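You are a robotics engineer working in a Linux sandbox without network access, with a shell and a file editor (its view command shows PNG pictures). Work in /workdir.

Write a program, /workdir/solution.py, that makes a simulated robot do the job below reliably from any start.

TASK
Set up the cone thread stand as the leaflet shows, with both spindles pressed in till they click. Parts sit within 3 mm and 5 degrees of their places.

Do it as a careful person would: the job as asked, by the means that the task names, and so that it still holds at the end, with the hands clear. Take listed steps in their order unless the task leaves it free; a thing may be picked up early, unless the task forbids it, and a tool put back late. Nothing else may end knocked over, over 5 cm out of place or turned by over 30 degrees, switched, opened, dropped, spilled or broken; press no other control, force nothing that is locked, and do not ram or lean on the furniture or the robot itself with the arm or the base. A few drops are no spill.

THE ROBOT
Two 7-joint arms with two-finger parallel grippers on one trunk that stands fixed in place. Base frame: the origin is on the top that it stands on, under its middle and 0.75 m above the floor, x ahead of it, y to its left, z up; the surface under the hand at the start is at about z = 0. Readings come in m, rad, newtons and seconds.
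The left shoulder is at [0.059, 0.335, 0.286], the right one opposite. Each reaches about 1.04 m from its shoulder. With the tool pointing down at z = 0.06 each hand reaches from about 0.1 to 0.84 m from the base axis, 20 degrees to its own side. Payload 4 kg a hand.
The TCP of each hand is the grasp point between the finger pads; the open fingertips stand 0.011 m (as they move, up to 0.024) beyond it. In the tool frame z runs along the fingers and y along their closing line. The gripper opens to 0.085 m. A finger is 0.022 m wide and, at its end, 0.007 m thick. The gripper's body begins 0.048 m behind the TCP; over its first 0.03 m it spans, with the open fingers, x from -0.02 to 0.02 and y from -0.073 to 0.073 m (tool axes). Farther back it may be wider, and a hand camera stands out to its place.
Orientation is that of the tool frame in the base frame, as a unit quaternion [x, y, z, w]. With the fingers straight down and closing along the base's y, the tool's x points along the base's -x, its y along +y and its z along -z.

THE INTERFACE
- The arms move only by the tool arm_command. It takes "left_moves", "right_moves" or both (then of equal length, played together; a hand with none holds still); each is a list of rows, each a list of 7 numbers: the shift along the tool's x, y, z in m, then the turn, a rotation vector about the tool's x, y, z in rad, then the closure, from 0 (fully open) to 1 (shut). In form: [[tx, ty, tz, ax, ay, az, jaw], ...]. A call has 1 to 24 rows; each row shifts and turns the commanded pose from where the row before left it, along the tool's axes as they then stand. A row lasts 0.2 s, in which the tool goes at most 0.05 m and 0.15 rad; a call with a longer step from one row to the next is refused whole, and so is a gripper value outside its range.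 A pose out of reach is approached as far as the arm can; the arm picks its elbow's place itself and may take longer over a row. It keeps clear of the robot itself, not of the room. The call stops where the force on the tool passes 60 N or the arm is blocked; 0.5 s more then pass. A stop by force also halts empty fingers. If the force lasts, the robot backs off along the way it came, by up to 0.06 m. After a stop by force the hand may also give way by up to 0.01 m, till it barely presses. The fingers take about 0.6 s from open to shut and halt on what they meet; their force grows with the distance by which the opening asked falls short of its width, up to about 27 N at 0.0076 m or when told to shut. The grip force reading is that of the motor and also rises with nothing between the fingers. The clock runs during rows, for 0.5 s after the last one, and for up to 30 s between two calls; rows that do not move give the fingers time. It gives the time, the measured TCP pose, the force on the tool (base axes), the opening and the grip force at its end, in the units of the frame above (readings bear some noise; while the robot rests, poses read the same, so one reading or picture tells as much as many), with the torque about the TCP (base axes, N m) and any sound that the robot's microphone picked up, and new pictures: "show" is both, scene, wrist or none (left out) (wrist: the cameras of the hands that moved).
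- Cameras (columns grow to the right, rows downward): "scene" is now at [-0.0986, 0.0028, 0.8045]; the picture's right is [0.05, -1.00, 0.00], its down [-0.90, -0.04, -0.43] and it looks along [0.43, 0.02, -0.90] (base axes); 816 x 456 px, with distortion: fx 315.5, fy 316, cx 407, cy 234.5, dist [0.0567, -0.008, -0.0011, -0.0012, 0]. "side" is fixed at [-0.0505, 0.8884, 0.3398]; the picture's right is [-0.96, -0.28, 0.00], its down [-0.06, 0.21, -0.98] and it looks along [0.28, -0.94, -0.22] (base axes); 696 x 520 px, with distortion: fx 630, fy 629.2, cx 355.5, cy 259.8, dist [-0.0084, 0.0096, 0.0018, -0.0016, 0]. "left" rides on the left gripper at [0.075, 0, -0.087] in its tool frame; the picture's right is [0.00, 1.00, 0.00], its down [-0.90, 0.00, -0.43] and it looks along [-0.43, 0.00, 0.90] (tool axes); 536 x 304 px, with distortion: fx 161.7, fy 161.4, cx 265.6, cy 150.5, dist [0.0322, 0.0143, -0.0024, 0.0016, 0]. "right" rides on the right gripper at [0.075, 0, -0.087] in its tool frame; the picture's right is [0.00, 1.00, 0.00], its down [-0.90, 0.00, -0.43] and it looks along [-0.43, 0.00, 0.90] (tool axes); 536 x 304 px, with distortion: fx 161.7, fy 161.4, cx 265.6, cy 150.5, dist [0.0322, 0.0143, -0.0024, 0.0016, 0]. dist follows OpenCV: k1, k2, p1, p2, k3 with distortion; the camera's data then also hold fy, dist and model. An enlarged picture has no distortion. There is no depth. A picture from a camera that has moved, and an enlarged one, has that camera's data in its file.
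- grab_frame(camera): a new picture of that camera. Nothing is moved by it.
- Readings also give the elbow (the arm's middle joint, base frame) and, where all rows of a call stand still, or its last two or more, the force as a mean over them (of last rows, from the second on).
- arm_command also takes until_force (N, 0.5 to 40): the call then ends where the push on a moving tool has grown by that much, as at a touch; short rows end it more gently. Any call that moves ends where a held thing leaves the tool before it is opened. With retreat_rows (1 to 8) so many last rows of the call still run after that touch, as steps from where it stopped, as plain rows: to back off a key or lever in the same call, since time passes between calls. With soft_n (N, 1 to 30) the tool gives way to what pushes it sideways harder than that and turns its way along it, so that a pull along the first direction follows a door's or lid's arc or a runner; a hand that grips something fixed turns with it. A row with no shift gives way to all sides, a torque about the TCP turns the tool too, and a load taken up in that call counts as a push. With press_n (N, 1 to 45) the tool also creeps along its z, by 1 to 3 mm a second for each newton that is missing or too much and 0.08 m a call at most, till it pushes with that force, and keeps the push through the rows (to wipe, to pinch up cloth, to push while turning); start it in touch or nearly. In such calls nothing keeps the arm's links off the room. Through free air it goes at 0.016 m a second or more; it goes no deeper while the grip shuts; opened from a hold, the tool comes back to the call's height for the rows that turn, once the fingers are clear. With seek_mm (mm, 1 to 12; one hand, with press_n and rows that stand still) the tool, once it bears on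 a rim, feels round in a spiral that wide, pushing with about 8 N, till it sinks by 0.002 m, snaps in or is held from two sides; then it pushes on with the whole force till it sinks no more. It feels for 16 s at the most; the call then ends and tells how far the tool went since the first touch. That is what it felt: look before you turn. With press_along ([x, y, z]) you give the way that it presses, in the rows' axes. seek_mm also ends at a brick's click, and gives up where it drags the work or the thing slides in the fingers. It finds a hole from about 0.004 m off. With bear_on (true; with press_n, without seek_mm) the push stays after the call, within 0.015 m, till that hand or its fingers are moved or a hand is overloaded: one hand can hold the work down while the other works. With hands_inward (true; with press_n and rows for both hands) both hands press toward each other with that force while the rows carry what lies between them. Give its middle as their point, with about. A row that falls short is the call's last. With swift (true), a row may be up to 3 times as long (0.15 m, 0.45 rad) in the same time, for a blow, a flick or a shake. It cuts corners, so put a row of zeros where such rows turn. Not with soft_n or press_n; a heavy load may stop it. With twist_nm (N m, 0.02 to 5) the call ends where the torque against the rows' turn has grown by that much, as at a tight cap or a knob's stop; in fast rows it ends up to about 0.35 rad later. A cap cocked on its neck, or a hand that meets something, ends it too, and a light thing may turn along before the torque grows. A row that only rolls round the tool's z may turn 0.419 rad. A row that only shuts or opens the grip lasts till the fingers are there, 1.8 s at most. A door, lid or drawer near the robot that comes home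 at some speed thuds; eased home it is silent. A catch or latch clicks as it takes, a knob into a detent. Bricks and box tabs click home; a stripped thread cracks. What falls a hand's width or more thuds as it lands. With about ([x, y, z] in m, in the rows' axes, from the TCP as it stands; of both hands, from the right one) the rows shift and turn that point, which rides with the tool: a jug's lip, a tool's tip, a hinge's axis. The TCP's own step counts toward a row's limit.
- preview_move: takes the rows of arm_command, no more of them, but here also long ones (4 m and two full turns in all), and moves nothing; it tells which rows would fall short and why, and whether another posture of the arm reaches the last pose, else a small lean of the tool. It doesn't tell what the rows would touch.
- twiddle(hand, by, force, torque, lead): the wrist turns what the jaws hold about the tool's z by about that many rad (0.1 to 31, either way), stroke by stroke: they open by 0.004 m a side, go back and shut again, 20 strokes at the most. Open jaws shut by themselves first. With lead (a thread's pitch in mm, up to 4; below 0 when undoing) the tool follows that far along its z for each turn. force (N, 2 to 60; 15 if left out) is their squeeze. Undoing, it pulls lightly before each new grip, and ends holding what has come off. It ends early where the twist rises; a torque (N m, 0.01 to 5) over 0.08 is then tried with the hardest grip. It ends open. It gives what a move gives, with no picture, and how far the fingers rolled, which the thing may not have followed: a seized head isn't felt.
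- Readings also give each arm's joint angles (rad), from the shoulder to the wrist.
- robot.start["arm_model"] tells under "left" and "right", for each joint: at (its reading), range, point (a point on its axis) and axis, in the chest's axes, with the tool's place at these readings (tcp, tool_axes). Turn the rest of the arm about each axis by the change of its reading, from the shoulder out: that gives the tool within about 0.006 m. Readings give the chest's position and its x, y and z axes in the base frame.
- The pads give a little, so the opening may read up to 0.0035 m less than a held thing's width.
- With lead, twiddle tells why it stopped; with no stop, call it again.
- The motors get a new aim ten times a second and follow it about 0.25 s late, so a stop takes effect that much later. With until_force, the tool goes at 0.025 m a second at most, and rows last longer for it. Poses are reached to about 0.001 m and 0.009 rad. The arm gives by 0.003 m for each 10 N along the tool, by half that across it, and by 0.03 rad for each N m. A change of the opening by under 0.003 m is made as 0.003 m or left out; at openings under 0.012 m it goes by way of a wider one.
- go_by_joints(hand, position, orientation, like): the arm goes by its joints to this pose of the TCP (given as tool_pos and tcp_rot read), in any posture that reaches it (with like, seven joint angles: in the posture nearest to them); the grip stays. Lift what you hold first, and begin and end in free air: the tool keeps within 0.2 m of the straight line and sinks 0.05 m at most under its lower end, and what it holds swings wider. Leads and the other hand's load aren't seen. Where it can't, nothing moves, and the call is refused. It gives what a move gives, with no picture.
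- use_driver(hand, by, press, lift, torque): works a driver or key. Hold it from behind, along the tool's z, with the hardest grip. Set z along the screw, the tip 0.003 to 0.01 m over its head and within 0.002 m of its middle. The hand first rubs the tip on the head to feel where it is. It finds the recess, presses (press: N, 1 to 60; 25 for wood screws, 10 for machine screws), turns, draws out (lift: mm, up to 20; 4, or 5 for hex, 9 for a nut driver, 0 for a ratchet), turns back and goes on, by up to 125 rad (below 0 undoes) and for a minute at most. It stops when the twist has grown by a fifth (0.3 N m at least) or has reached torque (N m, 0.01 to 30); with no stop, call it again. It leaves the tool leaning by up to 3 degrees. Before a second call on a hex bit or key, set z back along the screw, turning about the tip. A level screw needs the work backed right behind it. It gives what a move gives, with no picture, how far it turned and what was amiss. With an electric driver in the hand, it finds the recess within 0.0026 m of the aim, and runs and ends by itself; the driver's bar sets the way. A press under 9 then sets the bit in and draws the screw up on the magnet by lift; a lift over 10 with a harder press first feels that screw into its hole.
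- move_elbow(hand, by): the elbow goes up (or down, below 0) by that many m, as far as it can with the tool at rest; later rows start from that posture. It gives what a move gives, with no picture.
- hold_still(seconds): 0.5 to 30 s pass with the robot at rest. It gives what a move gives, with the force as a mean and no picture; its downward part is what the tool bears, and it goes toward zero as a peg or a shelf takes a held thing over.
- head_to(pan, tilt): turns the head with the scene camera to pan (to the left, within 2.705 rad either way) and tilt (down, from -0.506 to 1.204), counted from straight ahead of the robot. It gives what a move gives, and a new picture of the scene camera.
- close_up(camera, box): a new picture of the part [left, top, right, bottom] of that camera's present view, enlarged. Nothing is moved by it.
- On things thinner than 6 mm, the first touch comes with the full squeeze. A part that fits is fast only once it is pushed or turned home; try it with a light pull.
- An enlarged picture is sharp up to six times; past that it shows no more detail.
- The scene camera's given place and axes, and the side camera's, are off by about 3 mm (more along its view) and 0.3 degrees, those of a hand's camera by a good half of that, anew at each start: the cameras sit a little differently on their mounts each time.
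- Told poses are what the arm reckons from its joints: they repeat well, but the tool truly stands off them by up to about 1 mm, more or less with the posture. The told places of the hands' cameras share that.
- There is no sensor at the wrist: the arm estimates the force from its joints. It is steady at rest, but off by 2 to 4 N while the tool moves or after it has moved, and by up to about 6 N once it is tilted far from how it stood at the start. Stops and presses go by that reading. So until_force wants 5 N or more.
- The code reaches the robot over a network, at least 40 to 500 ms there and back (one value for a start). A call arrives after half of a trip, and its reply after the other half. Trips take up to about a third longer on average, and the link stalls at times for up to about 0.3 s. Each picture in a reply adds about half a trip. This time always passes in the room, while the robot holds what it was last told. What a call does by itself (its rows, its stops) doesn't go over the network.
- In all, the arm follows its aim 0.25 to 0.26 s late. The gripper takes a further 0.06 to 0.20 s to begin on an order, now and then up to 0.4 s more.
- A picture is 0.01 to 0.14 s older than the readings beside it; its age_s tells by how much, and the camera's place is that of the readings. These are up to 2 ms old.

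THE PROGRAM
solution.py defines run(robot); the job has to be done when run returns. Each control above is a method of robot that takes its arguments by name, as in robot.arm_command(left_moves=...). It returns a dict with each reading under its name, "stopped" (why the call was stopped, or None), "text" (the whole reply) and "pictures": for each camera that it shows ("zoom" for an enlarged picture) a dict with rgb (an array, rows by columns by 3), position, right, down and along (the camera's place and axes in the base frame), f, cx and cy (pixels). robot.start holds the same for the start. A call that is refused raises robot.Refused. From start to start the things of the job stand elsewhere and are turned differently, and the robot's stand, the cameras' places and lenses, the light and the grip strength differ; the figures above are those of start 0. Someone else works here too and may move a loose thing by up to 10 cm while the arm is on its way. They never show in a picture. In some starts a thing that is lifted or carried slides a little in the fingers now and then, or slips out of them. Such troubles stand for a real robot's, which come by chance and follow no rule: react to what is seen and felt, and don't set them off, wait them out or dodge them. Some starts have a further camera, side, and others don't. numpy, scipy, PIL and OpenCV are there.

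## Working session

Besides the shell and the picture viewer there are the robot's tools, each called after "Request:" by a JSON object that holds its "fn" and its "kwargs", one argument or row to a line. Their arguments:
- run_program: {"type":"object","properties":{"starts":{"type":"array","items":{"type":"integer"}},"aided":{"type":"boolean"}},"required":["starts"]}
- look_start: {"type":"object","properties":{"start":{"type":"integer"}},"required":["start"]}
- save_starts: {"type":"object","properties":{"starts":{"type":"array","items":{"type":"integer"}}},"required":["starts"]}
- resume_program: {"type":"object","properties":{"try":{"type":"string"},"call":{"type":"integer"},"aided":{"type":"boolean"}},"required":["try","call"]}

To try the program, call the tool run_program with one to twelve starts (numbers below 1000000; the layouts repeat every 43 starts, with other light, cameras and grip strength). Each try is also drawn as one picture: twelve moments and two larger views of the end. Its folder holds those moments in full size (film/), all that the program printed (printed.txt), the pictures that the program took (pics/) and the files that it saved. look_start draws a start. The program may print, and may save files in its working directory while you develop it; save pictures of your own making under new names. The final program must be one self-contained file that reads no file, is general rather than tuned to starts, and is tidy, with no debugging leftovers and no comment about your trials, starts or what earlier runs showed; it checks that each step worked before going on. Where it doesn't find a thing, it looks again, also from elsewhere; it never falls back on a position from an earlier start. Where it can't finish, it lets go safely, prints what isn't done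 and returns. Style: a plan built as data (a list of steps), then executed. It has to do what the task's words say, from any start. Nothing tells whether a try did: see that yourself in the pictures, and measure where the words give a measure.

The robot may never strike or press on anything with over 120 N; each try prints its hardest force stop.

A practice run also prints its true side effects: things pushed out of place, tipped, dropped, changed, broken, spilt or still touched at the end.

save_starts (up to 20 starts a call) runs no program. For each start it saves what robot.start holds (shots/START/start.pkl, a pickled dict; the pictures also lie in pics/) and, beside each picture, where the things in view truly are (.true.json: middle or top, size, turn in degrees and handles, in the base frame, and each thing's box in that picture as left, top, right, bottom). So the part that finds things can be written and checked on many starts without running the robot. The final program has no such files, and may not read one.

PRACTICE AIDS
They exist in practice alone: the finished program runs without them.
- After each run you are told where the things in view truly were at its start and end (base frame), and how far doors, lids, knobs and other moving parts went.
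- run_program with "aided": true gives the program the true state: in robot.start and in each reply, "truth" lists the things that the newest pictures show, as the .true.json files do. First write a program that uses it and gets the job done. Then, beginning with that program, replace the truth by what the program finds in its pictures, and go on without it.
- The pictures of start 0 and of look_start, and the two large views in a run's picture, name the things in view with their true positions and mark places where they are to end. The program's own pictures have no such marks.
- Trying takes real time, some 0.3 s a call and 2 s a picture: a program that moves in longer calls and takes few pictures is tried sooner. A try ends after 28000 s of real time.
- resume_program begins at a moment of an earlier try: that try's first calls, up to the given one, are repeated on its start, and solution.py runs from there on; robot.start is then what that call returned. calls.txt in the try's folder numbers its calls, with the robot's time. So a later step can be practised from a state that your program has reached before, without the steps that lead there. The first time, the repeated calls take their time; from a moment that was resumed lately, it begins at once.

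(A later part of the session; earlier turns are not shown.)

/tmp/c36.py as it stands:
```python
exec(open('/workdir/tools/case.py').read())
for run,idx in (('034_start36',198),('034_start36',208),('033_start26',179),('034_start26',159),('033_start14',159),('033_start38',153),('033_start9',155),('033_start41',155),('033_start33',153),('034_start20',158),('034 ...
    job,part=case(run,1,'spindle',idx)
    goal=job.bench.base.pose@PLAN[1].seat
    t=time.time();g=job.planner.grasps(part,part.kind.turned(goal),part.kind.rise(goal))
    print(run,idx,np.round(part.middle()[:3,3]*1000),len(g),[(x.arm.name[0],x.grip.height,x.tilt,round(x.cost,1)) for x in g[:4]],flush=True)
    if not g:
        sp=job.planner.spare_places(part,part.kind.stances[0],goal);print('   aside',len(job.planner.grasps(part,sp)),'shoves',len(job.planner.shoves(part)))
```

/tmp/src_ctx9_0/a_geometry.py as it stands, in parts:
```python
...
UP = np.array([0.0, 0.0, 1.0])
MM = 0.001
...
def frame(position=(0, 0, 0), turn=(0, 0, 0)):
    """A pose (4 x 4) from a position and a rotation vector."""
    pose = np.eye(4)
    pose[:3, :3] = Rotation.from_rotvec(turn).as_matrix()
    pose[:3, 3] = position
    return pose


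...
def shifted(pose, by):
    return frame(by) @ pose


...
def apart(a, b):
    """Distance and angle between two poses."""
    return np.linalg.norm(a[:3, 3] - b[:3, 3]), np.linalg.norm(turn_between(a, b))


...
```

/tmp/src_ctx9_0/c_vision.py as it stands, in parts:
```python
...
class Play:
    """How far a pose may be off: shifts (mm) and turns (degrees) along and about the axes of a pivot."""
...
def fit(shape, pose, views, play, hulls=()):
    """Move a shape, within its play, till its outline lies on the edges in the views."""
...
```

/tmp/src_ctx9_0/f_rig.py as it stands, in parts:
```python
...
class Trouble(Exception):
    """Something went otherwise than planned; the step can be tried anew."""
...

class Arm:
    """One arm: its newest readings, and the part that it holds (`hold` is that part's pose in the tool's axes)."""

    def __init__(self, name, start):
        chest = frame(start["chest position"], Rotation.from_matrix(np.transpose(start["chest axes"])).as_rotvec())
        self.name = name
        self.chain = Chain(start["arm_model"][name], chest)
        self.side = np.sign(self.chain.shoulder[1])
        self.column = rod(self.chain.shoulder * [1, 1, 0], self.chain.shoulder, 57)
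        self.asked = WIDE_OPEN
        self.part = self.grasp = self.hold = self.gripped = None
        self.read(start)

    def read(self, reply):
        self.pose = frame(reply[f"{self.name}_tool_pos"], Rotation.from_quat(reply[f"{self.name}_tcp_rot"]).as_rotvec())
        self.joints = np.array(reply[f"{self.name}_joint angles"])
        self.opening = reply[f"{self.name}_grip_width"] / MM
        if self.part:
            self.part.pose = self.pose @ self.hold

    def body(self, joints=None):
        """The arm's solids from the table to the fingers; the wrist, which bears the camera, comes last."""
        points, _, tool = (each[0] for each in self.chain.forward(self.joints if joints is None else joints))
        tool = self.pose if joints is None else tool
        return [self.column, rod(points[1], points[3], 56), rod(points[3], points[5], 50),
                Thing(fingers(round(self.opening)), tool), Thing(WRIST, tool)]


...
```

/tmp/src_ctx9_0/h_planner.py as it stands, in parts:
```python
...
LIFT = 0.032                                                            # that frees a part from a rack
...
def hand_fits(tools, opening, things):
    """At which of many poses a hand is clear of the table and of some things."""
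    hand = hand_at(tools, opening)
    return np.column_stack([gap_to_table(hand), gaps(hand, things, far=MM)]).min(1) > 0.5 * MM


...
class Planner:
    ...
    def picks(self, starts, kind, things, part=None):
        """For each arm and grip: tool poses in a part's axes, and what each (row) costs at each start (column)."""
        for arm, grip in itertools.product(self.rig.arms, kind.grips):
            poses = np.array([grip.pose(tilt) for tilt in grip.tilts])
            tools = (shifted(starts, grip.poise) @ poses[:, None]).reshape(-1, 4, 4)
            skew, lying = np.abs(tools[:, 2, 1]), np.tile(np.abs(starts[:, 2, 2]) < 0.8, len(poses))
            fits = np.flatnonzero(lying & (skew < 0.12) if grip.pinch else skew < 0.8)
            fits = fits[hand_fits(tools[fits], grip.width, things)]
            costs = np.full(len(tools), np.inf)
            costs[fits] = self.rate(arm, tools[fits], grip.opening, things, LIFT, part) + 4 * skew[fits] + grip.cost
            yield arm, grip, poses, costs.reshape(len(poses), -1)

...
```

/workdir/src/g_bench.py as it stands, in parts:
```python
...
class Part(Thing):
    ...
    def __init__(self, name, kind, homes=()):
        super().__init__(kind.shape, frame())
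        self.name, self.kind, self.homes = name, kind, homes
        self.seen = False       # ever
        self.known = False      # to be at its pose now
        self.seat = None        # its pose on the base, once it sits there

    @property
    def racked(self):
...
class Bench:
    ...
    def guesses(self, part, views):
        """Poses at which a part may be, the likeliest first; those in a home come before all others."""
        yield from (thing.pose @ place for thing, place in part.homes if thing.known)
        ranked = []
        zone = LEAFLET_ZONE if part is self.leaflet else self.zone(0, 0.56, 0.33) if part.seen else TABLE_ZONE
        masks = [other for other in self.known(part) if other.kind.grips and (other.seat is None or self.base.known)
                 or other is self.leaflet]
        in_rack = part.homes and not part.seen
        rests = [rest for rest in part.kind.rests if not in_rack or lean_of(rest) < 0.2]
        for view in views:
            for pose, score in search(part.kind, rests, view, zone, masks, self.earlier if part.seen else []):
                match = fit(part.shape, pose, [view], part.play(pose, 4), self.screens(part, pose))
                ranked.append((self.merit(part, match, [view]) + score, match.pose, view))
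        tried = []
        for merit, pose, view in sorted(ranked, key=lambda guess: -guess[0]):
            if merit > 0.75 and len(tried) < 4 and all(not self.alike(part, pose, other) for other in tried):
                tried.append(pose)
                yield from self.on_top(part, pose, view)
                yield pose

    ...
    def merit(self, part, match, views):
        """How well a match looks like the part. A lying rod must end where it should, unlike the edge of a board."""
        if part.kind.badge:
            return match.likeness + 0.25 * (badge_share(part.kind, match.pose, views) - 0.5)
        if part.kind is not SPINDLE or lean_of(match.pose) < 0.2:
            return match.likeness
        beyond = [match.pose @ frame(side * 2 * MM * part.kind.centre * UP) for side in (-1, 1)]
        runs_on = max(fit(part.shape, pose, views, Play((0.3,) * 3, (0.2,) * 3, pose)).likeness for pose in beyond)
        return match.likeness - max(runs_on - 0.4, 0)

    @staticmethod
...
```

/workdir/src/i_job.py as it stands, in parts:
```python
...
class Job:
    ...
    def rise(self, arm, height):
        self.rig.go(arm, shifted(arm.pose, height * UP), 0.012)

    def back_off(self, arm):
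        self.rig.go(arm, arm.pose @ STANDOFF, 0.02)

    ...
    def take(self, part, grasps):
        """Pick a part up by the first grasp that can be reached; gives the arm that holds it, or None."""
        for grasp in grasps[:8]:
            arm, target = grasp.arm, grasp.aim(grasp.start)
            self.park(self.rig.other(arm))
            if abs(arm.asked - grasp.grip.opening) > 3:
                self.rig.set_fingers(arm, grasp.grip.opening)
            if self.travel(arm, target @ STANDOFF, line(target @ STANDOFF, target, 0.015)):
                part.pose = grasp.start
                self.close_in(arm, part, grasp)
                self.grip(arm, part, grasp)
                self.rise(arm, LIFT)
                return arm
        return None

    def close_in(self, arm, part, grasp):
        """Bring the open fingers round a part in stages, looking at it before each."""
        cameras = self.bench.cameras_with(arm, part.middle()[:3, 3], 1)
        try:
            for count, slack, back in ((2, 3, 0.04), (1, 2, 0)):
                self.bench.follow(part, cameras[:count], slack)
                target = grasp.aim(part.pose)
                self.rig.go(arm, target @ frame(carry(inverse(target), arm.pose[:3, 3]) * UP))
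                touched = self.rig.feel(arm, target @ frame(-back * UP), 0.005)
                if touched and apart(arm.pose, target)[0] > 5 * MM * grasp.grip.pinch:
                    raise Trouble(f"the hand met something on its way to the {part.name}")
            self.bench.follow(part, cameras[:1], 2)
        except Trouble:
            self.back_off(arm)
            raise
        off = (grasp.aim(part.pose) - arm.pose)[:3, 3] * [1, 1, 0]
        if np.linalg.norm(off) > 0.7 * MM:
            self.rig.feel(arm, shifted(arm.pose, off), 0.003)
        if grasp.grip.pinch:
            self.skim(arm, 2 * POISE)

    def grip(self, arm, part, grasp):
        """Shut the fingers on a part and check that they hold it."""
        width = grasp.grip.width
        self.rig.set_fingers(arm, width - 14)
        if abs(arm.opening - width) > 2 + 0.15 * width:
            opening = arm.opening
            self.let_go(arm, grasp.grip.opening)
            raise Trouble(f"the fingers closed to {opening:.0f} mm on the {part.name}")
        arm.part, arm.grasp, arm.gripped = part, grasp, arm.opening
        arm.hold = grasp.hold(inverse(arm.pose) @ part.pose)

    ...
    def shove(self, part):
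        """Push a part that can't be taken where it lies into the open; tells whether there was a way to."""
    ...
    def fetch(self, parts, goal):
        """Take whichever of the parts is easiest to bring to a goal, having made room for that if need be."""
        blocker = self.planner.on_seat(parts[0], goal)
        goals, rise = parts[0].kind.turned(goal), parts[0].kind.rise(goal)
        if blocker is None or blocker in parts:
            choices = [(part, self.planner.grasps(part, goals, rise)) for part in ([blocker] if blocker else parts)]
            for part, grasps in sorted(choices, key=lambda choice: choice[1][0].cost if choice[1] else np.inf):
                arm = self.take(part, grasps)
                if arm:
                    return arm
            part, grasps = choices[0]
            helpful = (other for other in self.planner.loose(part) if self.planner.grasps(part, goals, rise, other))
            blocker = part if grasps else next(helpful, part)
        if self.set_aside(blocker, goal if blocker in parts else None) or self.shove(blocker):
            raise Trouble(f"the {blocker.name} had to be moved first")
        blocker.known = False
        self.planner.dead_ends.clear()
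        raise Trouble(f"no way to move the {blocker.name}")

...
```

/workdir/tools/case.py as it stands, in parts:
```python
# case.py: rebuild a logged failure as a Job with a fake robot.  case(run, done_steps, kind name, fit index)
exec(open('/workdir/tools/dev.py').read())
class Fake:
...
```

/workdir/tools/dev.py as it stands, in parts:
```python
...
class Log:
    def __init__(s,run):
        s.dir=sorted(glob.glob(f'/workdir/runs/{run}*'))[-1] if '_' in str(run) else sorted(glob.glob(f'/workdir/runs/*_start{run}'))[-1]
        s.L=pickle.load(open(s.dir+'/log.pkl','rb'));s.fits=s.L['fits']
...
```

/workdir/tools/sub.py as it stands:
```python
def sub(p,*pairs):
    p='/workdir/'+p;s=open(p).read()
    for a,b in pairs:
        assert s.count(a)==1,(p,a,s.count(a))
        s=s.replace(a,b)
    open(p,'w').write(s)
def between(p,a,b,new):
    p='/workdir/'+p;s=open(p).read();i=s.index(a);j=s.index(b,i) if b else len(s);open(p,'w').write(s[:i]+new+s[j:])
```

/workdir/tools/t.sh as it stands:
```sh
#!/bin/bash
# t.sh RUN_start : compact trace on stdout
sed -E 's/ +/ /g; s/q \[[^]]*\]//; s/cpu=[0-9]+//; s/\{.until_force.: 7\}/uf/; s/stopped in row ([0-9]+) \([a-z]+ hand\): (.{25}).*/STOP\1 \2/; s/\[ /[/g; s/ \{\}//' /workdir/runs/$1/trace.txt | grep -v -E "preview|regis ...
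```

```bash
cd /workdir && (OMP_NUM_THREADS=1 timeout 560 python3 tools/drops.py spindle 1,10,13,19,22,26,3,9 > /tmp/drops_old.txt 2>&1 &) ; sleep 8; python3 - <<'E'
exec(open('/workdir/tools/sub.py').read())
sub('src/h_planner.py',
('''            fits = fits[hand_fits(tools[fits], grip.width, things)]
''','''            for opening in (grip.width, grip.opening):
                fits = fits[hand_fits(shifted(tools[fits], -grip.poise / 2), opening, things)]
'''))
E
OMP_NUM_THREADS=1 timeout 500 python3 /tmp/c36.py | sed 's/np.float64//g'
```

```text
034_start36 198 [258. 257.   3.] 0 []
   aside 0 shoves 27
034_start36 208 [258. 252.   4.] 0 []
   aside 0 shoves 27
033_start26 179 [474. -38.   8.] 30 [('l', 68, 60, (6.2)), ('l', 68, 70, (6.8)), ('l', 68, -60, (7.1)), ('r', 68, 50, (7.3))]
034_start26 159 [309.  21.  26.] 56 [('l', 76, 30, (4.9)), ('l', 72, 60, (4.9)), ('l', 72, 45, (5.4)), ('l', 68, 50, (5.6))]
033_start14 159 [384. 202.  11.] 80 [('l', 68, -50, (6.0)), ('l', 68, 60, (6.6)), ('l', 68, 50, (6.6)), ('l', 68, 40, (6.7))]
033_start38 153 [383. 296.  10.] 65 [('l', 68, 60, (6.4)), ('l', 68, -50, (6.6)), ('l', 68, 50, (6.7)), ('l', 68, 40, (7.0))]
033_start9 155 [330. 122.   7.] 62 [('l', 68, 70, (6.0)), ('l', 68, 60, (6.3)), ('l', 68, 50, (7.2)), ('l', 68, -60, (7.3))]
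033_start41 155 [319. 385.  13.] 11 [('l', 68, -50, (6.5)), ('l', 55, -50, (6.5)), ('l', 55, -60, (7.0)), ('l', 68, -60, (7.0))]
033_start33 153 [457. 324.   2.] 54 [('l', 68, -50, (5.5)), ('l', 68, -60, (5.8)), ('l', 55, -50, (6.5)), ('l', 68, 50, (6.6))]
034_start20 158 [365. 291.   5.] 57 [('l', 68, 60, (6.7)), ('l', 68, 50, (6.8)), ('l', 68, 60, (6.9)), ('l', 68, 40, (7.0))]
034_start29 153 [374. 221.  10.] 30 [('r', 68, 40, (8.2)), ('r', 68, 50, (8.7)), ('l', 68, -50, (8.7)), ('l', 68, 60, (9.2))]
033_start21 159 [370. 262.   5.] 68 [('l', 68, 70, (6.3)), ('l', 68, 60, (6.5)), ('l', 68, -60, (6.6)), ('l', 68, 50, (7.1))]
```

```bash
cd /workdir && sleep 200; cat /tmp/drops_old.txt | cut -c1-110
```

```text
1 0 around [0.423 0.189 0.009] 82 1s ([-1.0, 1.0, 1.0], 90)
1 0 over [0.423 0.189 0.009] 82 2s ([-1.0, 1.0, 1.0], 90)
1 1 around [0.435 0.195 0.015] 85 1s False
1 1 over [0.435 0.195 0.015] 85 1s False
10 0 around [0.341 0.108 0.004] 90 1s ([2.0, 0.0, -0.0], 90)
10 0 over [0.341 0.108 0.004] 90 2s ([1.0, 4.0, -5.0], 90)
10 1 around [0.3   0.186 0.012] 90 1s ([-2.0, 1.0, 1.0], 91)
10 1 over [0.3   0.186 0.012] 90 2s ([-2.0, 1.0, 1.0], 91)
13 0 around [0.373 0.2   0.012] 90 1s ([1.0, 1.0, 2.0], 91)
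13 0 over [0.373 0.2   0.012] 90 2s ([1.0, -0.0, -0.0], 90)
13 1 around [0.267 0.031 0.024] 90 1s ([0.0, -0.0, -0.0], 90)
13 1 over [0.267 0.031 0.024] 90 2s ([0.0, -0.0, -0.0], 90)
19 0 around [0.423 0.189 0.009] 82 1s ([-1.0, 1.0, 1.0], 90)
19 0 over [0.423 0.189 0.009] 82 2s ([-1.0, 1.0, 1.0], 90)
Traceback (most recent call last):
  File "/workdir/tools/drops.py", line 38, in <module>
    if d['name']=='spindle': fell.append(('spindle',pickle.load(open('/workdir/tools/gt.pkl','rb'))[s,j]))
                                                    ~~~~~~~~~~~~~~~~~~~~~~~~~~~~~~~~~~~~~~~~~~~~~~~^^^^^
KeyError: (19, 0)
```

```bash
cd /workdir && python3 - <<'E'
exec(open('/workdir/tools/sub.py').read())
sub('tools/dev.py',("s.dir=sorted(glob.glob(f'/workdir/runs/{run}*'))[-1] if","s.dir=sorted(glob.glob(f'/workdir/runs/{run}') or glob.glob(f'/workdir/runs/{run}*'))[-1] if"))
sub('tools/drops.py',("if d['name']=='spindle': fell.append(('spindle',pickle.load(open('/workdir/tools/gt.pkl','rb'))[s,j]))","GT=pickle.load(open('/workdir/tools/gt.pkl','rb'))\n        if d['name']=='spindle' and (s,j) in GT: fell.append(('spindle',GT[s,j]))"))
E
diff -r /tmp/src_ctx9_0 src | head -80; OMP_NUM_THREADS=1 timeout 500 python3 tools/drops.py spindle 1,10,13,19,22,26,3,9 > /tmp/drops_old.txt 2>&1; cut -c1-100 /tmp/drops_old.txt
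```

```text
diff -r /tmp/src_ctx9_0/e_kit.py src/e_kit.py
5a6
> MAST_LENGTH = 225           # mm
133c134
<     shape = Shape().block((-4.9, 4.9), (-4.9, 4.9), (0, 225))
---
>     shape = Shape().block((-4.9, 4.9), (-4.9, 4.9), (0, MAST_LENGTH))
diff -r /tmp/src_ctx9_0/g_bench.py src/g_bench.py
105a106,115
>     def settle(self, part, pose, views):
>         """Fit a part again and again, each time from where the last fit has left it, for as long as that helps."""
>         best = None
>         for _ in range(4):
>             match = fit(part.shape, pose, views, part.play(pose, 4), self.screens(part, pose))
>             if best and match.likeness < best.likeness + 0.02:
>                 break
>             best, pose = match, match.pose
>         return best
> 
190a201,203
>             if part.kind is MAST and lean_of(match.pose) > 0.5:
>                 ways = (match.pose, match.pose @ frame(MAST_LENGTH * MM * UP) @ DOWN)
>                 match = max((self.settle(part, way, close) for way in ways), key=lambda way: way.likeness)
diff -r /tmp/src_ctx9_0/h_planner.py src/h_planner.py
165c165,166
<             fits = fits[hand_fits(tools[fits], grip.width, things)]
---
>             for opening in (grip.width, grip.opening):
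>                 fits = fits[hand_fits(shifted(tools[fits], -grip.poise / 2), opening, things)]
diff -r /tmp/src_ctx9_0/i_job.py src/i_job.py
271a272
>         part.known = False
322c323
<                 return False
---
>                 return self.rig.clicked
366c367
<     def attempt(self, step):
---
>     def attempt(self, step, again):
374a376,377
>         if again:
>             self.bench.follow(base, self.bench.cameras_for(base.pose[:3, 3], 2), 4)
396c399
<         for _ in range(TRIES):
---
>         for count in range(TRIES):
400c403
<                 self.attempt(step)
---
>                 self.attempt(step, count > 0)
1 0 around [0.314 0.122 0.004] 90 1s ([-0.0, 1.0, 2.0], 91)
1 0 over [0.314 0.122 0.004] 90 1s ([-0.0, 1.0, 2.0], 90)
1 1 around [0.342 0.178 0.012] 90 1s ([-1.0, 1.0, -1.0], 90)
1 1 over [0.342 0.178 0.012] 90 2s ([-1.0, 2.0, 1.0], 90)
10 0 around [0.341 0.108 0.004] 90 1s ([2.0, 0.0, -0.0], 90)
10 0 over [0.341 0.108 0.004] 90 1s ([1.0, 4.0, -5.0], 90)
10 1 around [0.3   0.186 0.012] 90 1s ([-2.0, 1.0, 1.0], 91)
10 1 over [0.3   0.186 0.012] 90 1s ([-2.0, 1.0, 1.0], 91)
13 0 around [0.373 0.2   0.012] 90 1s ([1.0, 1.0, 2.0], 91)
13 0 over [0.373 0.2   0.012] 90 1s ([1.0, -0.0, -0.0], 90)
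13 1 around [0.267 0.031 0.024] 90 1s ([0.0, -0.0, -0.0], 90)
13 1 over [0.267 0.031 0.024] 90 2s ([0.0, -0.0, -0.0], 90)
19 0 around [0.423 0.189 0.009] 82 1s ([-1.0, 1.0, 1.0], 90)
19 0 over [0.423 0.189 0.009] 82 1s ([-1.0, 1.0, 1.0], 90)
19 1 around [0.435 0.195 0.015] 85 1s ([-12.0, -8.0, -7.0], 94)
19 1 over [0.435 0.195 0.015] 85 1s ([-0.0, -4.0, -6.0], 92)
22 0 around [0.092 0.14  0.004] 90 1s ([1.0, -0.0, 0.0], 90)
22 0 over [0.092 0.14  0.004] 90 2s ([1.0, 0.0, 0.0], 90)
22 1 around [0.4   0.197 0.004] 90 1s ([2.0, -0.0, 1.0], 91)
22 1 over [0.4   0.197 0.004] 90 2s ([2.0, 1.0, 2.0], 90)
26 0 around [0.418 0.116 0.004] 90 1s ([1.0, 1.0, 3.0], 90)
26 0 over [0.418 0.116 0.004] 90 1s ([1.0, 1.0, 3.0], 90)
26 1 around [0.375 0.139 0.004] 90 1s ([1.0, 1.0, 4.0], 89)
26 1 over [0.375 0.139 0.004] 90 1s ([1.0, 1.0, 4.0], 90)
3 0 around [0.332 0.115 0.004] 90 1s ([1.0, 2.0, 1.0], 91)
3 0 over [0.332 0.115 0.004] 90 1s ([2.0, 3.0, 1.0], 90)
3 1 around [0.349 0.118 0.004] 90 1s ([-3.0, 3.0, 3.0], 91)
3 1 over [0.349 0.118 0.004] 90 1s ([-3.0, 3.0, 3.0], 90)
9 0 around [0.347 0.144 0.01 ] 99 1s ([0.0, 1.0, -2.0], 83)
9 0 over [0.347 0.144 0.01 ] 99 1s ([0.0, 1.0, -2.0], 83)
9 1 around [0.374 0.217 0.012] 90 1s ([-0.0, 0.0, 0.0], 89)
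9 1 over [0.374 0.217 0.012] 90 2s ([0.0, 1.0, 0.0], 91)
```

```bash
cd /workdir && python3 - <<'E'
exec(open('/workdir/tools/sub.py').read())
sub('src/g_bench.py',
('''        beyond = [match.pose @ frame(side * 2 * MM * part.kind.centre * UP) for side in (-1, 1)]
        runs_on = max(fit(part.shape, pose, views, Play((0.3,) * 3, (0.2,) * 3, pose)).likeness for pose in beyond)
        return match.likeness - max(runs_on - 0.4, 0)
''','''
        def runs_on(share):
            beyond = [match.pose @ frame(side * share * 2 * MM * part.kind.centre * UP) for side in (-1, 1)]
            return max(fit(part.shape, pose, views, Play((0.3,) * 3, (0.2,) * 3, pose)).likeness for pose in beyond)

        return match.likeness - max(runs_on(1) - 0.4, 0) - 1.5 * max(runs_on(0.25) + 0.12 - match.likeness, 0)
'''),
('''        self.seat = None        # its pose on the base, once it sits there
''','''        self.seat = None        # its pose on the base, once it sits there
        self.misses = 0         # grasps that have failed since it was last moved
'''))
sub('src/i_job.py',
('''                if touched and apart(arm.pose, target)[0] > 5 * MM * grasp.grip.pinch:
                    raise Trouble(f"the hand met something on its way to the {part.name}")
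''','''                if touched and apart(arm.pose, target)[0] > 5 * MM * grasp.grip.pinch:
                    raise Miss(f"the hand met something on its way to the {part.name}")
'''),
('''            raise Trouble(f"the fingers closed to {opening:.0f} mm on the {part.name}")
''','''            raise Miss(f"the fingers closed to {opening:.0f} mm on the {part.name}")
'''),
('''                part.pose = grasp.start
                self.close_in(arm, part, grasp)
                self.grip(arm, part, grasp)
                self.rise(arm, LIFT)
                return arm
''','''                part.pose = grasp.start
                try:
                    self.close_in(arm, part, grasp)
                    self.grip(arm, part, grasp)
                except Miss:
                    part.known, part.misses = False, part.misses + 1
                    raise
                part.misses = 0
                self.rise(arm, LIFT)
                return arm
'''),
('''                part.known = False
                self.back_off(arm)
                return True
''','''                part.known, part.misses = False, 0
                self.back_off(arm)
                return True
'''),
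('''                arm = self.take(part, grasps)
                if arm:
                    return arm
            part, grasps = choices[0]
''','''                if part.misses > 1 and self.shove(part):
                    raise Trouble(f"the {part.name} had to be moved first")
                arm = self.take(part, grasps)
                if arm:
                    return arm
            part, grasps = choices[0]
'''))
sub('src/f_rig.py',
('''class Arm:
''','''class Miss(Trouble):
    """A hand didn't get hold of a part."""


class Arm:
'''))
E
OMP_NUM_THREADS=1 timeout 500 python3 tools/drops.py spindle 1,10,13,19,22,26,3,9 > /tmp/drops_new.txt 2>&1; diff <(sed 's/ [0-9]*s / /' /tmp/drops_old.txt) <(sed 's/ [0-9]*s / /' /tmp/drops_new.txt)
```

```text
8c8
< 10 1 over [0.3   0.186 0.012] 90 ([-2.0, 1.0, 1.0], 91)
---
> 10 1 over [0.3   0.186 0.012] 90 ([-1.0, 1.0, -1.0], 93)
28c28
< 3 1 over [0.349 0.118 0.004] 90 ([-3.0, 3.0, 3.0], 90)
---
> 3 1 over [0.349 0.118 0.004] 90 False
```

```bash
cd /workdir && OMP_NUM_THREADS=1 timeout 500 python3 tools/drops.py spindle 3 v | tail -22
```

```text
      [51] q0.56 l0.56 m-0.05 [1.] [0.314 0.098 0.007]
      [51] q0.58 l0.58 m0.10 [1.] [0.348 0.137 0.008]
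      [51] q0.56 l0.56 m0.31 [1.] [0.345 0.131 0.008]
      [52] q0.72 l0.72 m0.72 [1.] [0.333 0.12  0.008]
      [53, 54] q0.91 l0.91 m0.91 [1. 1.] [0.333 0.117 0.005]
3 0 around [0.332 0.115 0.004] 90 2s ([1.0, 2.0, 1.0], 91)
      [49] q0.53 l0.53 m0.52 [1.] [0.334 0.121 0.009]
      [53, 54] q0.90 l0.90 m0.90 [1. 1.] [0.334 0.118 0.005]
3 0 over [0.332 0.115 0.004] 90 2s ([2.0, 3.0, 1.0], 90)
      [65] q0.89 l0.89 m0.89 [1.] [0.347 0.119 0.009]
      [65] q0.86 l0.86 m0.86 [1.] [0.329 0.119 0.008]
      [65] q0.65 l0.65 m0.18 [1.] [0.358 0.138 0.011]
      [65] q0.59 l0.59 m0.15 [1.] [0.33  0.095 0.009]
      [66] q0.67 l0.67 m0.64 [1.] [0.347 0.125 0.007]
      [66] q0.54 l0.54 m0.51 [1.] [0.341 0.125 0.008]
      [66] q0.51 l0.51 m0.28 [1.] [0.329 0.113 0.009]
      [67, 68] q0.72 l0.72 m0.72 [1. 1.] [0.346 0.121 0.007]
3 1 around [0.349 0.118 0.004] 90 1s ([-3.0, 3.0, 3.0], 91)
      [62] q0.60 l0.60 m0.37 [1.] [0.363 0.14  0.007]
      [63] q0.51 l0.51 m0.28 [1.] [0.331 0.116 0.01 ]
      [63] q0.64 l0.64 m0.60 [1.] [0.346 0.124 0.008]
3 1 over [0.349 0.118 0.004] 90 2s False
```

```bash
cd /workdir && sed -i 's/if merit > 0.75 and len(tried) < 4/if merit > 0.7 and len(tried) < 4/' src/g_bench.py && OMP_NUM_THREADS=1 timeout 500 python3 tools/drops.py spindle 1,10,13,19,22,26,3,9 > /tmp/drops_new.txt 2>&1; diff <(sed 's/ [0-9]*s / /' /tmp/drops_old.txt) <(sed 's/ [0-9]*s / /' /tmp/drops_new.txt); (cat tools/inject.py; echo 'INJECT=("spindle",); SEED=7') > /tmp/exp.py; ./build.sh dev /tmp/exp.py
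```

```text
8c8
< 10 1 over [0.3   0.186 0.012] 90 ([-2.0, 1.0, 1.0], 91)
---
> 10 1 over [0.3   0.186 0.012] 90 ([-1.0, 1.0, -1.0], 93)
2139 solution.py
```

Request:
{"fn": "run_program", "kwargs": {
  "starts": [36,4,7,15,18,23,28,31],
  "aided": true
}}

```text
start 36: the program ran to its end; ended at 429 s after 395 calls; force stops 0; side effects: none; picture: runs/035_start36/film.png
truly, at the start (base frame, m): thread stand base middle [0.232, 0.11, 0.017], turned 178.0 degrees; cone holder middle [0.347, 0.268, 0.027], turned 1.0 degrees; thread cone middle [0.097, -0.239, 0.043], turned 18.0 degrees; cone holder middle [0.225, 0.306, 0.024], turned 21.0 degrees; thread cone middle [0.224, 0.015, 0.023], turned 168.0 degrees; guide mast middle [0.368, -0.147, 0.121], turned -90.0 degrees; spindle middle [0.388, 0.389, 0.051], turned -91.0 degrees; spindle middle [0.387, 0.339, 0.051], turned -91.0 degrees; thread cone board middle [0.308, -0.146, 0.017], turned -90.0 degrees; spindle board middle [0.332, 0.34, 0.012], turned -91.0 degrees; thread stand leaflet middle [0.567, 0.162, 0.133], turned -88.0 degrees; doll quilt middle [0.434, 0.564, 0.021], its own corners [[0.407, 0.6, 0.001], [0.343, 0.468, 0.013], [0.494, 0.475, 0.001], [0.448, 0.653, 0.005]], 28% lying open
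truly, at the end (base frame, m): thread stand base middle [0.232, 0.11, 0.017], turned 178.0 degrees; cone holder middle [0.289, 0.109, 0.039], turned 20.0 degrees; thread cone middle [0.29, 0.11, 0.067], turned -14.0 degrees; cone holder middle [0.174, 0.112, 0.039], turned 46.0 degrees; thread cone middle [0.175, 0.113, 0.067], turned 49.0 degrees; guide mast middle [0.232, 0.111, 0.12], turned 178.0 degrees; spindle middle [0.174, 0.112, 0.05], turned 162.0 degrees; spindle middle [0.29, 0.109, 0.05], turned -136.0 degrees; spindle board middle [0.332, 0.34, 0.012], turned -91.0 degrees; doll quilt middle [0.435, 0.564, 0.02], its own corners [[0.407, 0.6, 0.001], [0.342, 0.468, 0.012], [0.505, 0.465, 0.001], [0.448, 0.653, 0.005]], 29% lying open; thread cone board middle [0.308, -0.146, 0.017], turned -90.0 degrees; thread stand leaflet middle [0.567, 0.162, 0.133], turned -88.0 degrees
press the left spindle into the base: INJECTED drop of spindle
done: press the left spindle into the base
done: press the right spindle into the base
done: slide a holder onto the left spindle
done: slide a holder onto the right spindle
done: set the red cone on the left holder
set the blue cone on the right holder: the blue cone slipped out of the fingers
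done: set the blue cone on the right holder
done: stand the mast in its socket, eyes over the cones

start 4: the program ran to its end; ended at 479 s after 344 calls; force stops 0; side effects: none; picture: runs/035_start4/film.png
truly, at the start (base frame, m): thread stand base middle [0.254, -0.026, 0.017], turned 147.0 degrees; cone holder middle [0.413, 0.2, 0.024], turned 8.0 degrees; thread cone middle [0.199, -0.273, 0.051], turned -3.0 degrees; cone holder middle [0.252, 0.136, 0.024], turned -13.0 degrees; thread cone middle [0.261, -0.165, 0.051], turned -6.0 degrees; guide mast middle [0.351, -0.241, 0.121], turned -88.0 degrees; spindle middle [0.337, 0.301, 0.051], turned -76.0 degrees; spindle middle [0.349, 0.252, 0.051], turned -76.0 degrees; thread stand leaflet middle [0.554, -0.052, 0.133], turned -89.0 degrees; thread cone board middle [0.291, -0.243, 0.017], turned -88.0 degrees; spindle board middle [0.295, 0.239, 0.012], turned -76.0 degrees; doll quilt middle [0.434, 0.464, 0.021], its own corners [[0.407, 0.5, 0.001], [0.343, 0.368, 0.013], [0.494, 0.375, 0.001], [0.448, 0.553, 0.005]], 28% lying open
truly, at the end (base frame, m): thread stand base middle [0.254, -0.026, 0.017], turned 147.0 degrees; cone holder middle [0.206, 0.006, 0.039], turned 171.0 degrees; thread cone middle [0.301, -0.058, 0.067], turned 54.0 degrees; cone holder middle [0.302, -0.058, 0.039], turned 60.0 degrees; thread cone middle [0.206, 0.007, 0.067], turned -100.0 degrees; guide mast middle [0.254, -0.026, 0.12], turned -33.0 degrees; spindle middle [0.303, -0.058, 0.05], turned -123.0 degrees; spindle middle [0.206, 0.006, 0.05], turned -149.0 degrees; doll quilt middle [0.434, 0.464, 0.021], its own corners [[0.407, 0.5, 0.001], [0.343, 0.368, 0.013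], [0.494, 0.375, 0.001], [0.448, 0.553, 0.005]], 28% lying open; thread cone board middle [0.291, -0.243, 0.017], turned -88.0 degrees; spindle board middle [0.295, 0.239, 0.012], turned -76.0 degrees
press the left spindle into the base: INJECTED drop of spindle
done: press the left spindle into the base
done: press the right spindle into the base
done: slide a holder onto the left spindle
done: slide a holder onto the right spindle
done: set the red cone on the left holder
done: set the blue cone on the right holder
done: stand the mast in its socket, eyes over the cones

start 7: the program ran to its end; ended at 1021 s after 1316 calls; force stops 0; side effects: none; picture: runs/035_start7/film.png
truly, at the start (base frame, m): thread stand base middle [0.216, 0.073, 0.017], turned -54.0 degrees; cone holder middle [0.145, 0.232, 0.019], turned 156.0 degrees; thread cone middle [0.092, -0.215, 0.043], turned 116.0 degrees; cone holder middle [0.359, 0.258, 0.027], turned -59.0 degrees; thread cone middle [0.137, -0.021, 0.023], turned -48.0 degrees; guide mast middle [0.318, -0.214, 0.121], turned -92.0 degrees; spindle middle [0.332, 0.355, 0.051], turned -95.0 degrees; spindle middle [0.327, 0.305, 0.051], turned -95.0 degrees; thread stand leaflet middle [0.507, -0.015, 0.133], turned -83.0 degrees; spindle board middle [0.273, 0.31, 0.012], turned -95.0 degrees; doll quilt middle [0.384, 0.514, 0.021], its own corners [[0.357, 0.55, 0.001], [0.293, 0.418, 0.013], [0.444, 0.426, 0.001], [0.398, 0.603, 0.005]], 28% lying open; thread cone board middle [0.258, -0.212, 0.017], turned -92.0 degrees
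truly, at the end (base frame, m): thread stand base middle [0.216, 0.073, 0.017], turned -54.0 degrees; cone holder middle [0.145, 0.232, 0.019], turned 156.0 degrees; thread cone middle [0.092, -0.215, 0.043], turned 116.0 degrees; cone holder middle [0.358, 0.256, 0.027], turned -59.0 degrees; thread cone middle [0.137, -0.021, 0.023], turned -48.0 degrees; guide mast middle [0.318, -0.214, 0.121], turned -92.0 degrees; spindle middle [0.357, 0.258, 0.049], turned -21.0 degrees; spindle middle [0.182, 0.12, 0.05], turned -159.0 degrees; doll quilt middle [0.384, 0.514, 0.021], its own corners [[0.357, 0.55, 0.001], [0.293, 0.418, 0.013], [0.444, 0.426, 0.001], [0.398, 0.603, 0.005]], 28% lying open; spindle board middle [0.273, 0.31, 0.012], turned -95.0 degrees; thread cone board middle [0.258, -0.212, 0.017], turned -92.0 degrees
press the left spindle into the base: INJECTED drop of spindle
done: press the left spindle into the base
press the right spindle into the base: can't find the spindle
press the right spindle into the base: the spindle had to be moved first
press the right spindle into the base: can't find the spindle
press the right spindle into the base: no way to move the spindle
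press the right spindle into the base: no way to move the spindle
press the right spindle into the base: can't find the spindle
press the right spindle into the base: no way to move the spindle
press the right spindle into the base: can't find the spindle
press the right spindle into the base: no way to move the spindle
press the right spindle into the base: can't find the spindle
press the right spindle into the base: can't find the spindle
press the right spindle into the base: can't find the spindle
not done: press the right spindle into the base
not done: slide a holder onto the left spindle
not done: slide a holder onto the right spindle
not done: set the red cone on the left holder
not done: set the blue cone on the right holder
not done: stand the mast in its socket, eyes over the cones

start 15: the program ran to its end; ended at 543 s after 353 calls; force stops 0; side effects: none; picture: runs/035_start15/film.png
truly, at the start (base frame, m): thread stand base middle [0.239, -0.178, 0.017], turned -64.0 degrees; cone holder middle [0.35, 0.039, 0.027], turned 9.0 degrees; thread cone middle [0.153, -0.542, 0.023], turned 137.0 degrees; cone holder middle [0.241, 0.008, 0.027], turned -175.0 degrees; thread cone middle [0.23, -0.379, 0.051], turned 77.0 degrees; guide mast middle [0.365, -0.395, 0.121], turned -90.0 degrees; spindle middle [0.36, 0.135, 0.051], turned -90.0 degrees; spindle middle [0.36, 0.085, 0.051], turned -90.0 degrees; spindle board middle [0.305, 0.085, 0.012], turned -90.0 degrees; thread stand leaflet middle [0.537, -0.226, 0.133], turned -84.0 degrees; thread cone board middle [0.305, -0.395, 0.017], turned -90.0 degrees; doll quilt middle [0.434, 0.314, 0.021], its own corners [[0.407, 0.35, 0.001], [0.343, 0.218, 0.013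], [0.494, 0.225, 0.001], [0.448, 0.403, 0.005]], 28% lying open
truly, at the end (base frame, m): thread stand base middle [0.239, -0.178, 0.017], turned -64.0 degrees; cone holder middle [0.214, -0.127, 0.039], turned -52.0 degrees; thread cone middle [0.214, -0.127, 0.067], turned 36.0 degrees; cone holder middle [0.264, -0.23, 0.039], turned 120.0 degrees; thread cone middle [0.264, -0.23, 0.067], turned 140.0 degrees; guide mast middle [0.239, -0.178, 0.12], turned 116.0 degrees; spindle middle [0.213, -0.126, 0.05], turned -139.0 degrees; spindle middle [0.265, -0.23, 0.05], turned 50.0 degrees; doll quilt middle [0.434, 0.314, 0.021], its own corners [[0.407, 0.35, 0.001], [0.343, 0.218, 0.013], [0.494, 0.225, 0.001], [0.448, 0.403, 0.005]], 28% lying open; thread cone board middle [0.305, -0.395, 0.017], turned -90.0 degrees; thread stand leaflet middle [0.537, -0.226, 0.133], turned -84.0 degrees
press the left spindle into the base: INJECTED drop of spindle
done: press the left spindle into the base
done: press the right spindle into the base
done: slide a holder onto the left spindle
done: slide a holder onto the right spindle
done: set the red cone on the left holder
done: set the blue cone on the right holder
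done: stand the mast in its socket, eyes over the cones

start 18: the program ran to its end; ended at 530 s after 480 calls; force stops 0; side effects: none; picture: runs/035_start18/film.png
truly, at the start (base frame, m): thread stand base middle [0.314, 0.005, 0.017], turned -124.0 degrees; cone holder middle [0.36, 0.162, 0.027], turned 64.0 degrees; thread cone middle [0.246, -0.281, 0.051], turned 153.0 degrees; cone holder middle [0.218, 0.192, 0.027], turned 33.0 degrees; thread cone middle [0.181, -0.112, 0.023], turned 42.0 degrees; guide mast middle [0.395, -0.244, 0.121], turned -87.0 degrees; spindle middle [0.358, 0.275, 0.051], turned -95.0 degrees; spindle middle [0.353, 0.225, 0.051], turned -95.0 degrees; thread stand leaflet middle [0.559, -0.036, 0.133], turned -90.0 degrees; spindle board middle [0.299, 0.231, 0.012], turned -95.0 degrees; thread cone board middle [0.335, -0.247, 0.017], turned -87.0 degrees; doll quilt middle [0.434, 0.464, 0.021], its own corners [[0.407, 0.5, 0.001], [0.343, 0.368, 0.013], [0.494, 0.375, 0.001], [0.448, 0.553, 0.005]], 28% lying open
truly, at the end (base frame, m): thread stand base middle [0.314, 0.005, 0.017], turned -124.0 degrees; cone holder middle [0.347, 0.053, 0.039], turned 138.0 degrees; thread cone middle [0.347, 0.052, 0.067], turned 59.0 degrees; cone holder middle [0.282, -0.043, 0.039], turned 72.0 degrees; thread cone middle [0.282, -0.043, 0.067], turned 122.0 degrees; guide mast middle [0.314, 0.005, 0.12], turned 56.0 degrees; spindle middle [0.347, 0.053, 0.05], turned 176.0 degrees; spindle middle [0.282, -0.043, 0.05], turned -168.0 degrees; doll quilt middle [0.434, 0.464, 0.021], its own corners [[0.407, 0.5, 0.001], [0.343, 0.368, 0.013], [0.494, 0.375, 0.001], [0.448, 0.553,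 0.005]], 28% lying open; thread cone board middle [0.335, -0.247, 0.017], turned -87.0 degrees; spindle board middle [0.298, 0.231, 0.012], turned -95.0 degrees
press the left spindle into the base: INJECTED drop of spindle
done: press the left spindle into the base
press the right spindle into the base: the spindle is not where it was
press the right spindle into the base: no way to move the spindle
press the right spindle into the base: no way to move the spindle
press the right spindle into the base: no way to move the spindle
done: press the right spindle into the base
slide a holder onto the left spindle: the holder slipped out of the fingers
done: slide a holder onto the left spindle
done: slide a holder onto the right spindle
done: set the red cone on the left holder
set the blue cone on the right holder: no way to carry the blue cone to its place
done: set the blue cone on the right holder
done: stand the mast in its socket, eyes over the cones

start 23: the program ran to its end; ended at 397 s after 349 calls; force stops 0; side effects: none; picture: runs/035_start23/film.png
truly, at the start (base frame, m): thread stand base middle [0.263, -0.105, 0.017], turned 11.0 degrees; cone holder middle [0.253, 0.159, 0.027], turned 7.0 degrees; thread cone middle [0.221, -0.475, 0.051], turned -21.0 degrees; cone holder middle [0.274, 0.062, 0.027], turned -167.0 degrees; thread cone middle [0.258, -0.391, 0.051], turned 165.0 degrees; guide mast middle [0.35, -0.406, 0.121], turned -93.0 degrees; spindle middle [0.361, 0.139, 0.051], turned -91.0 degrees; spindle middle [0.36, 0.089, 0.051], turned -91.0 degrees; thread stand leaflet middle [0.562, -0.045, 0.133], turned -84.0 degrees; thread cone board middle [0.29, -0.403, 0.017], turned -93.0 degrees; spindle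 board middle [0.305, 0.09, 0.012], turned -91.0 degrees
truly, at the end (base frame, m): thread stand base middle [0.263, -0.105, 0.017], turned 11.0 degrees; cone holder middle [0.32, -0.094, 0.039], turned 34.0 degrees; thread cone middle [0.208, -0.117, 0.067], turned 21.0 degrees; cone holder middle [0.207, -0.117, 0.039], turned -140.0 degrees; thread cone middle [0.321, -0.094, 0.067], turned -109.0 degrees; guide mast middle [0.263, -0.105, 0.12], turned 11.0 degrees; spindle middle [0.206, -0.117, 0.05], turned -93.0 degrees; spindle middle [0.32, -0.094, 0.05], turned 147.0 degrees; doll quilt middle [0.434, 0.314, 0.021], its own corners [[0.407, 0.35, 0.001], [0.343, 0.218, 0.013], [0.494, 0.226, 0.001], [0.448, 0.403, 0.005]], 28% lying open; thread cone board middle [0.291, -0.403, 0.017], turned -93.0 degrees
press the left spindle into the base: INJECTED drop of spindle
done: press the left spindle into the base
done: press the right spindle into the base
done: slide a holder onto the left spindle
done: slide a holder onto the right spindle
done: set the red cone on the left holder
done: set the blue cone on the right holder
done: stand the mast in its socket, eyes over the cones

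start 28: the program ran to its end; ended at 443 s after 382 calls; force stops 0; side effects: none; picture: runs/035_start28/film.png
truly, at the start (base frame, m): thread stand base middle [0.254, 0.035, 0.017], turned 4.0 degrees; cone holder middle [0.242, 0.249, 0.027], turned 125.0 degrees; thread cone middle [0.237, -0.319, 0.051], turned -91.0 degrees; cone holder middle [0.286, 0.159, 0.024], turned 72.0 degrees; thread cone middle [0.235, -0.088, 0.023], turned -178.0 degrees; guide mast middle [0.382, -0.242, 0.121], turned -88.0 degrees; spindle middle [0.374, 0.302, 0.051], turned -88.0 degrees; spindle middle [0.376, 0.252, 0.051], turned -88.0 degrees; thread stand leaflet middle [0.563, 0.024, 0.133], turned -99.0 degrees; spindle board middle [0.321, 0.25, 0.012], turned -88.0 degrees; thread cone board middle [0.322, -0.244, 0.017], turned -88.0 degrees; doll quilt middle [0.434, 0.464, 0.021], its own corners [[0.407, 0.5, 0.001], [0.343, 0.368, 0.013], [0.494, 0.375, 0.001], [0.448, 0.553, 0.005]], 28% lying open
truly, at the end (base frame, m): 
press the left spindle into the base: INJECTED drop of spindle
done: press the left spindle into the base
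done: press the right spindle into the base
done: slide a holder onto the left spindle
slide a holder onto the right spindle: the holder is not where it was
done: slide a holder onto the right spindle
done: set the red cone on the left holder
done: set the blue cone on the right holder
done: stand the mast in its socket, eyes over the cones

start 31: the program ran to its end; ended at 533 s after 343 calls; force stops 0; side effects: none; picture: runs/035_start31/film.png
truly, at the start (base frame, m): thread stand base middle [0.321, 0.099, 0.017], turned -133.0 degrees; cone holder middle [0.413, 0.328, 0.024], turned -153.0 degrees; thread cone middle [0.145, -0.253, 0.043], turned -129.0 degrees; cone holder middle [0.279, 0.284, 0.027], turned 47.0 degrees; thread cone middle [0.28, -0.147, 0.051], turned -104.0 degrees; guide mast middle [0.364, -0.134, 0.121], turned -86.0 degrees; spindle middle [0.36, 0.385, 0.051], turned -90.0 degrees; spindle middle [0.36, 0.335, 0.051], turned -90.0 degrees; thread cone board middle [0.304, -0.138, 0.017], turned -86.0 degrees; thread stand leaflet middle [0.561, 0.115, 0.133], turned -89.0 degrees; spindle board middle [0.305, 0.335, 0.012], turned -90.0 degrees; doll quilt middle [0.434, 0.564, 0.021], its own corners [[0.407, 0.6, 0.001], [0.343, 0.468, 0.013], [0.494, 0.475, 0.001], [0.448, 0.653, 0.005]], 28% lying open
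truly, at the end (base frame, m): 
press the left spindle into the base: INJECTED drop of spindle
done: press the left spindle into the base
done: press the right spindle into the base
done: slide a holder onto the left spindle
done: slide a holder onto the right spindle
done: set the red cone on the left holder
done: set the blue cone on the right holder
done: stand the mast in its socket, eyes over the cones
```

```bash
cd /workdir && tools/t.sh 035_start7 | awk '/INJECTED/{f=1} f' | grep -E "spot spindle|press|q0\.[6-9].*lean" | grep -v -E "gauge|BASE" | cut -c1-170 | head -14; echo; tools/t.sh 035_start7 | grep -B6 INJECTED | cut -c1-150; echo; tools/t.sh 035_start18 | awk '/INJECTED/{f=1} /done: press the right/{exit} f' | grep -E "spot spindle|press|grasp|q0\.[5-9].*lean" | grep -v -E "gauge|BASE" | cut -c1-170 | head -40
```

```text
press the left spindle into the base: INJECTED drop of spindle
 spot spindle False [0.346 0.223 0.152] 5 [([0.357, 0.258, 0.049], 90), ([0.327, 0.305, 0.051], 0)]
 spot spindle False [0.346 0.223 0.152] 5 [([0.357, 0.258, 0.049], 90), ([0.327, 0.305, 0.051], 0)]
 spot spindle False [0.346 0.223 0.152] 5 [([0.357, 0.258, 0.049], 90), ([0.327, 0.305, 0.051], 0)]
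 spot spindle False [0.346 0.223 0.152] 5 [([0.357, 0.258, 0.049], 90), ([0.327, 0.305, 0.051], 0)]
 spot spindle False [0.346 0.223 0.152] 5 [([0.357, 0.258, 0.049], 90), ([0.327, 0.305, 0.051], 0)]
 spot spindle False [0.346 0.223 0.152] 5 [([0.357, 0.258, 0.049], 90), ([0.327, 0.305, 0.051], 0)]
 fit511 follow SPINDLE ['l105', 's106'] q0.68/0.68 [0.77 0.6 ] [1. 1.] at [325.5 303.5 6.7] moved [0.3 1. -1. ] lean 2.9
 fit512 follow SPINDLE ['l107'] q0.78/0.78 [0.78] [1.] at [324.9 303.6 5.6] moved [-0.6 0.1 -1.1] lean 3.1
 fit513 follow SPINDLE ['l108'] q0.81/0.81 [0.81] [1.] at [323.3 303.1 6.9] moved [-1.6 -0.5 1.2] lean 3.1
done: press the left spindle into the base
 spot spindle False [0.346 0.223 0.152] 5 [([0.357, 0.258, 0.049], 90), ([0.182, 0.12, 0.05], 0)]
 spot spindle False [0.346 0.223 0.152] 5 [([0.357, 0.258, 0.049], 90), ([0.182, 0.12, 0.05], 0)]
 spot spindle False [0.346 0.223 0.152] 5 [([0.357, 0.258, 0.049], 90), ([0.182, 0.12, 0.05], 0)]

 fit132 follow SPINDLE ['l32'] q0.75/0.75 [0.75] [1.] at [330.6 353.4 5. ] moved [0.1 0.4 1.7] lean 0.5
#50 t=91  left 1 uf [0.3356, 0.3591, 0.0897] F [0.0, -1.0, 1.1] w 0.0374  
 grasp left spindle tilt 29 cost 1.4
#51 t=92  left 1 [0.3354, 0.359, 0.0896] F [-0.1, -1.1, 1.1] w 0.008  
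#52 t=93  left 3 [0.3354, 0.3585, 0.1219] F [-0.5, -1.4, -0.3] w 0.008  
#54 t=97  left 11 [0.3498, 0.2236, 0.1945] F [0.8, 1.0, 0.7] w 0.0283  ['heard: thud']
press the left spindle into the base: INJECTED drop of spindle

press the left spindle into the base: INJECTED drop of spindle
 fit167 spot SPINDLE ['s39', 'l40'] q0.68/0.68 [0.85 0.52] [1. 1.] at [322.7 25.2 24.5] moved [2. -1.9 1.8] lean 92.9
 spot spindle True [0.329 0.067 0.022] 93 [([0.358, 0.275, 0.051], 0), ([0.329, 0.069, 0.024], 90)]
 fit173 follow SPINDLE ['l43', 's44'] q0.79/0.79 [0.82 0.75] [1. 1.] at [355.3 272.7 7.6] moved [-0.9 0.1 2.8] lean 2.6
 fit174 follow SPINDLE ['l45'] q0.80/0.80 [0.8] [1.] at [356.2 273.1 8.8] moved [0.8 0.4 1.3] lean 2.7
 fit175 follow SPINDLE ['l46'] q0.76/0.76 [0.76] [1.] at [353.9 271.1 6.7] moved [-2.2 -1.9 -2.1] lean 2.6
 grasp left spindle tilt 15 cost 0.7
done: press the left spindle into the base
 fit189 follow SPINDLE ['l58', 's59'] q0.66/0.66 [0.48 0.84] [1. 1.] at [322.1 26.1 24. ] moved [-0.6 0.8 -0.5] lean 90.8
press the right spindle into the base: the spindle is not where it was
 fit226 spot SPINDLE ['s69', 'l70'] q0.67/0.67 [0.81 0.53] [1. 1.] at [322.7 27. 21.2] moved [3.5 -0.8 -4.8] lean 89.4
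 fit231 spot SPINDLE ['s71', 'l72'] q0.70/0.70 [0.79 0.61] [1. 1.] at [323.5 30. 15.1] moved [-4.5 0.5 5.1] lean 90.9
 spot spindle True [0.33 0.072 0.014] 91 [([0.347, 0.053, 0.05], 0), ([0.329, 0.069, 0.024], 90)]
press the right spindle into the base: no way to move the spindle
 fit272 spot SPINDLE ['s83', 'l84'] q0.66/0.66 [0.8 0.53] [1. 1.] at [322.6 26.3 22.9] moved [3.4 -1.6 -3.1] lean 89.7
 fit277 spot SPINDLE ['s85', 'l86'] q0.70/0.70 [0.78 0.62] [1. 1.] at [323.5 30.1 15. ] moved [-4.5 0.5 5. ] lean 90.9
 spot spindle True [0.33 0.072 0.014] 91 [([0.347, 0.053, 0.05], 0), ([0.329, 0.069, 0.024], 90)]
press the right spindle into the base: no way to move the spindle
 fit318 spot SPINDLE ['s97', 'l98'] q0.68/0.68 [0.84 0.51] [1. 1.] at [323. 26.8 24.4] moved [3.7 -1.1 -1.5] lean 91.1
 fit323 spot SPINDLE ['s99', 'l100'] q0.70/0.70 [0.78 0.62] [1. 1.] at [323.5 30.1 14.7] moved [-4.5 0.6 4.8] lean 90.8
 spot spindle True [0.33 0.072 0.014] 91 [([0.347, 0.053, 0.05], 0), ([0.329, 0.069, 0.024], 90)]
press the right spindle into the base: no way to move the spindle
 fit364 spot SPINDLE ['s111', 'l112'] q0.69/0.69 [0.85 0.53] [1. 1.] at [322.9 26.4 24.1] moved [3.6 -1.4 -1.8] lean 90.7
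 spot spindle True [0.33 0.068 0.024] 91 [([0.347, 0.053, 0.05], 0), ([0.329, 0.069, 0.024], 90)]
 fit370 follow SPINDLE ['l115', 's116'] q0.65/0.65 [0.5 0.8] [1. 1.] at [322.2 25.6 23.6] moved [-0.6 -0.8 -0.5] lean 90.2
 fit372 follow SPINDLE ['l118'] q0.61/0.61 [0.61] [1.] at [322.2 26. 24.1] moved [-0.1 0.5 0.2] lean 90.1
 grasp left spindle tilt 50 pinch cost 7.3
```

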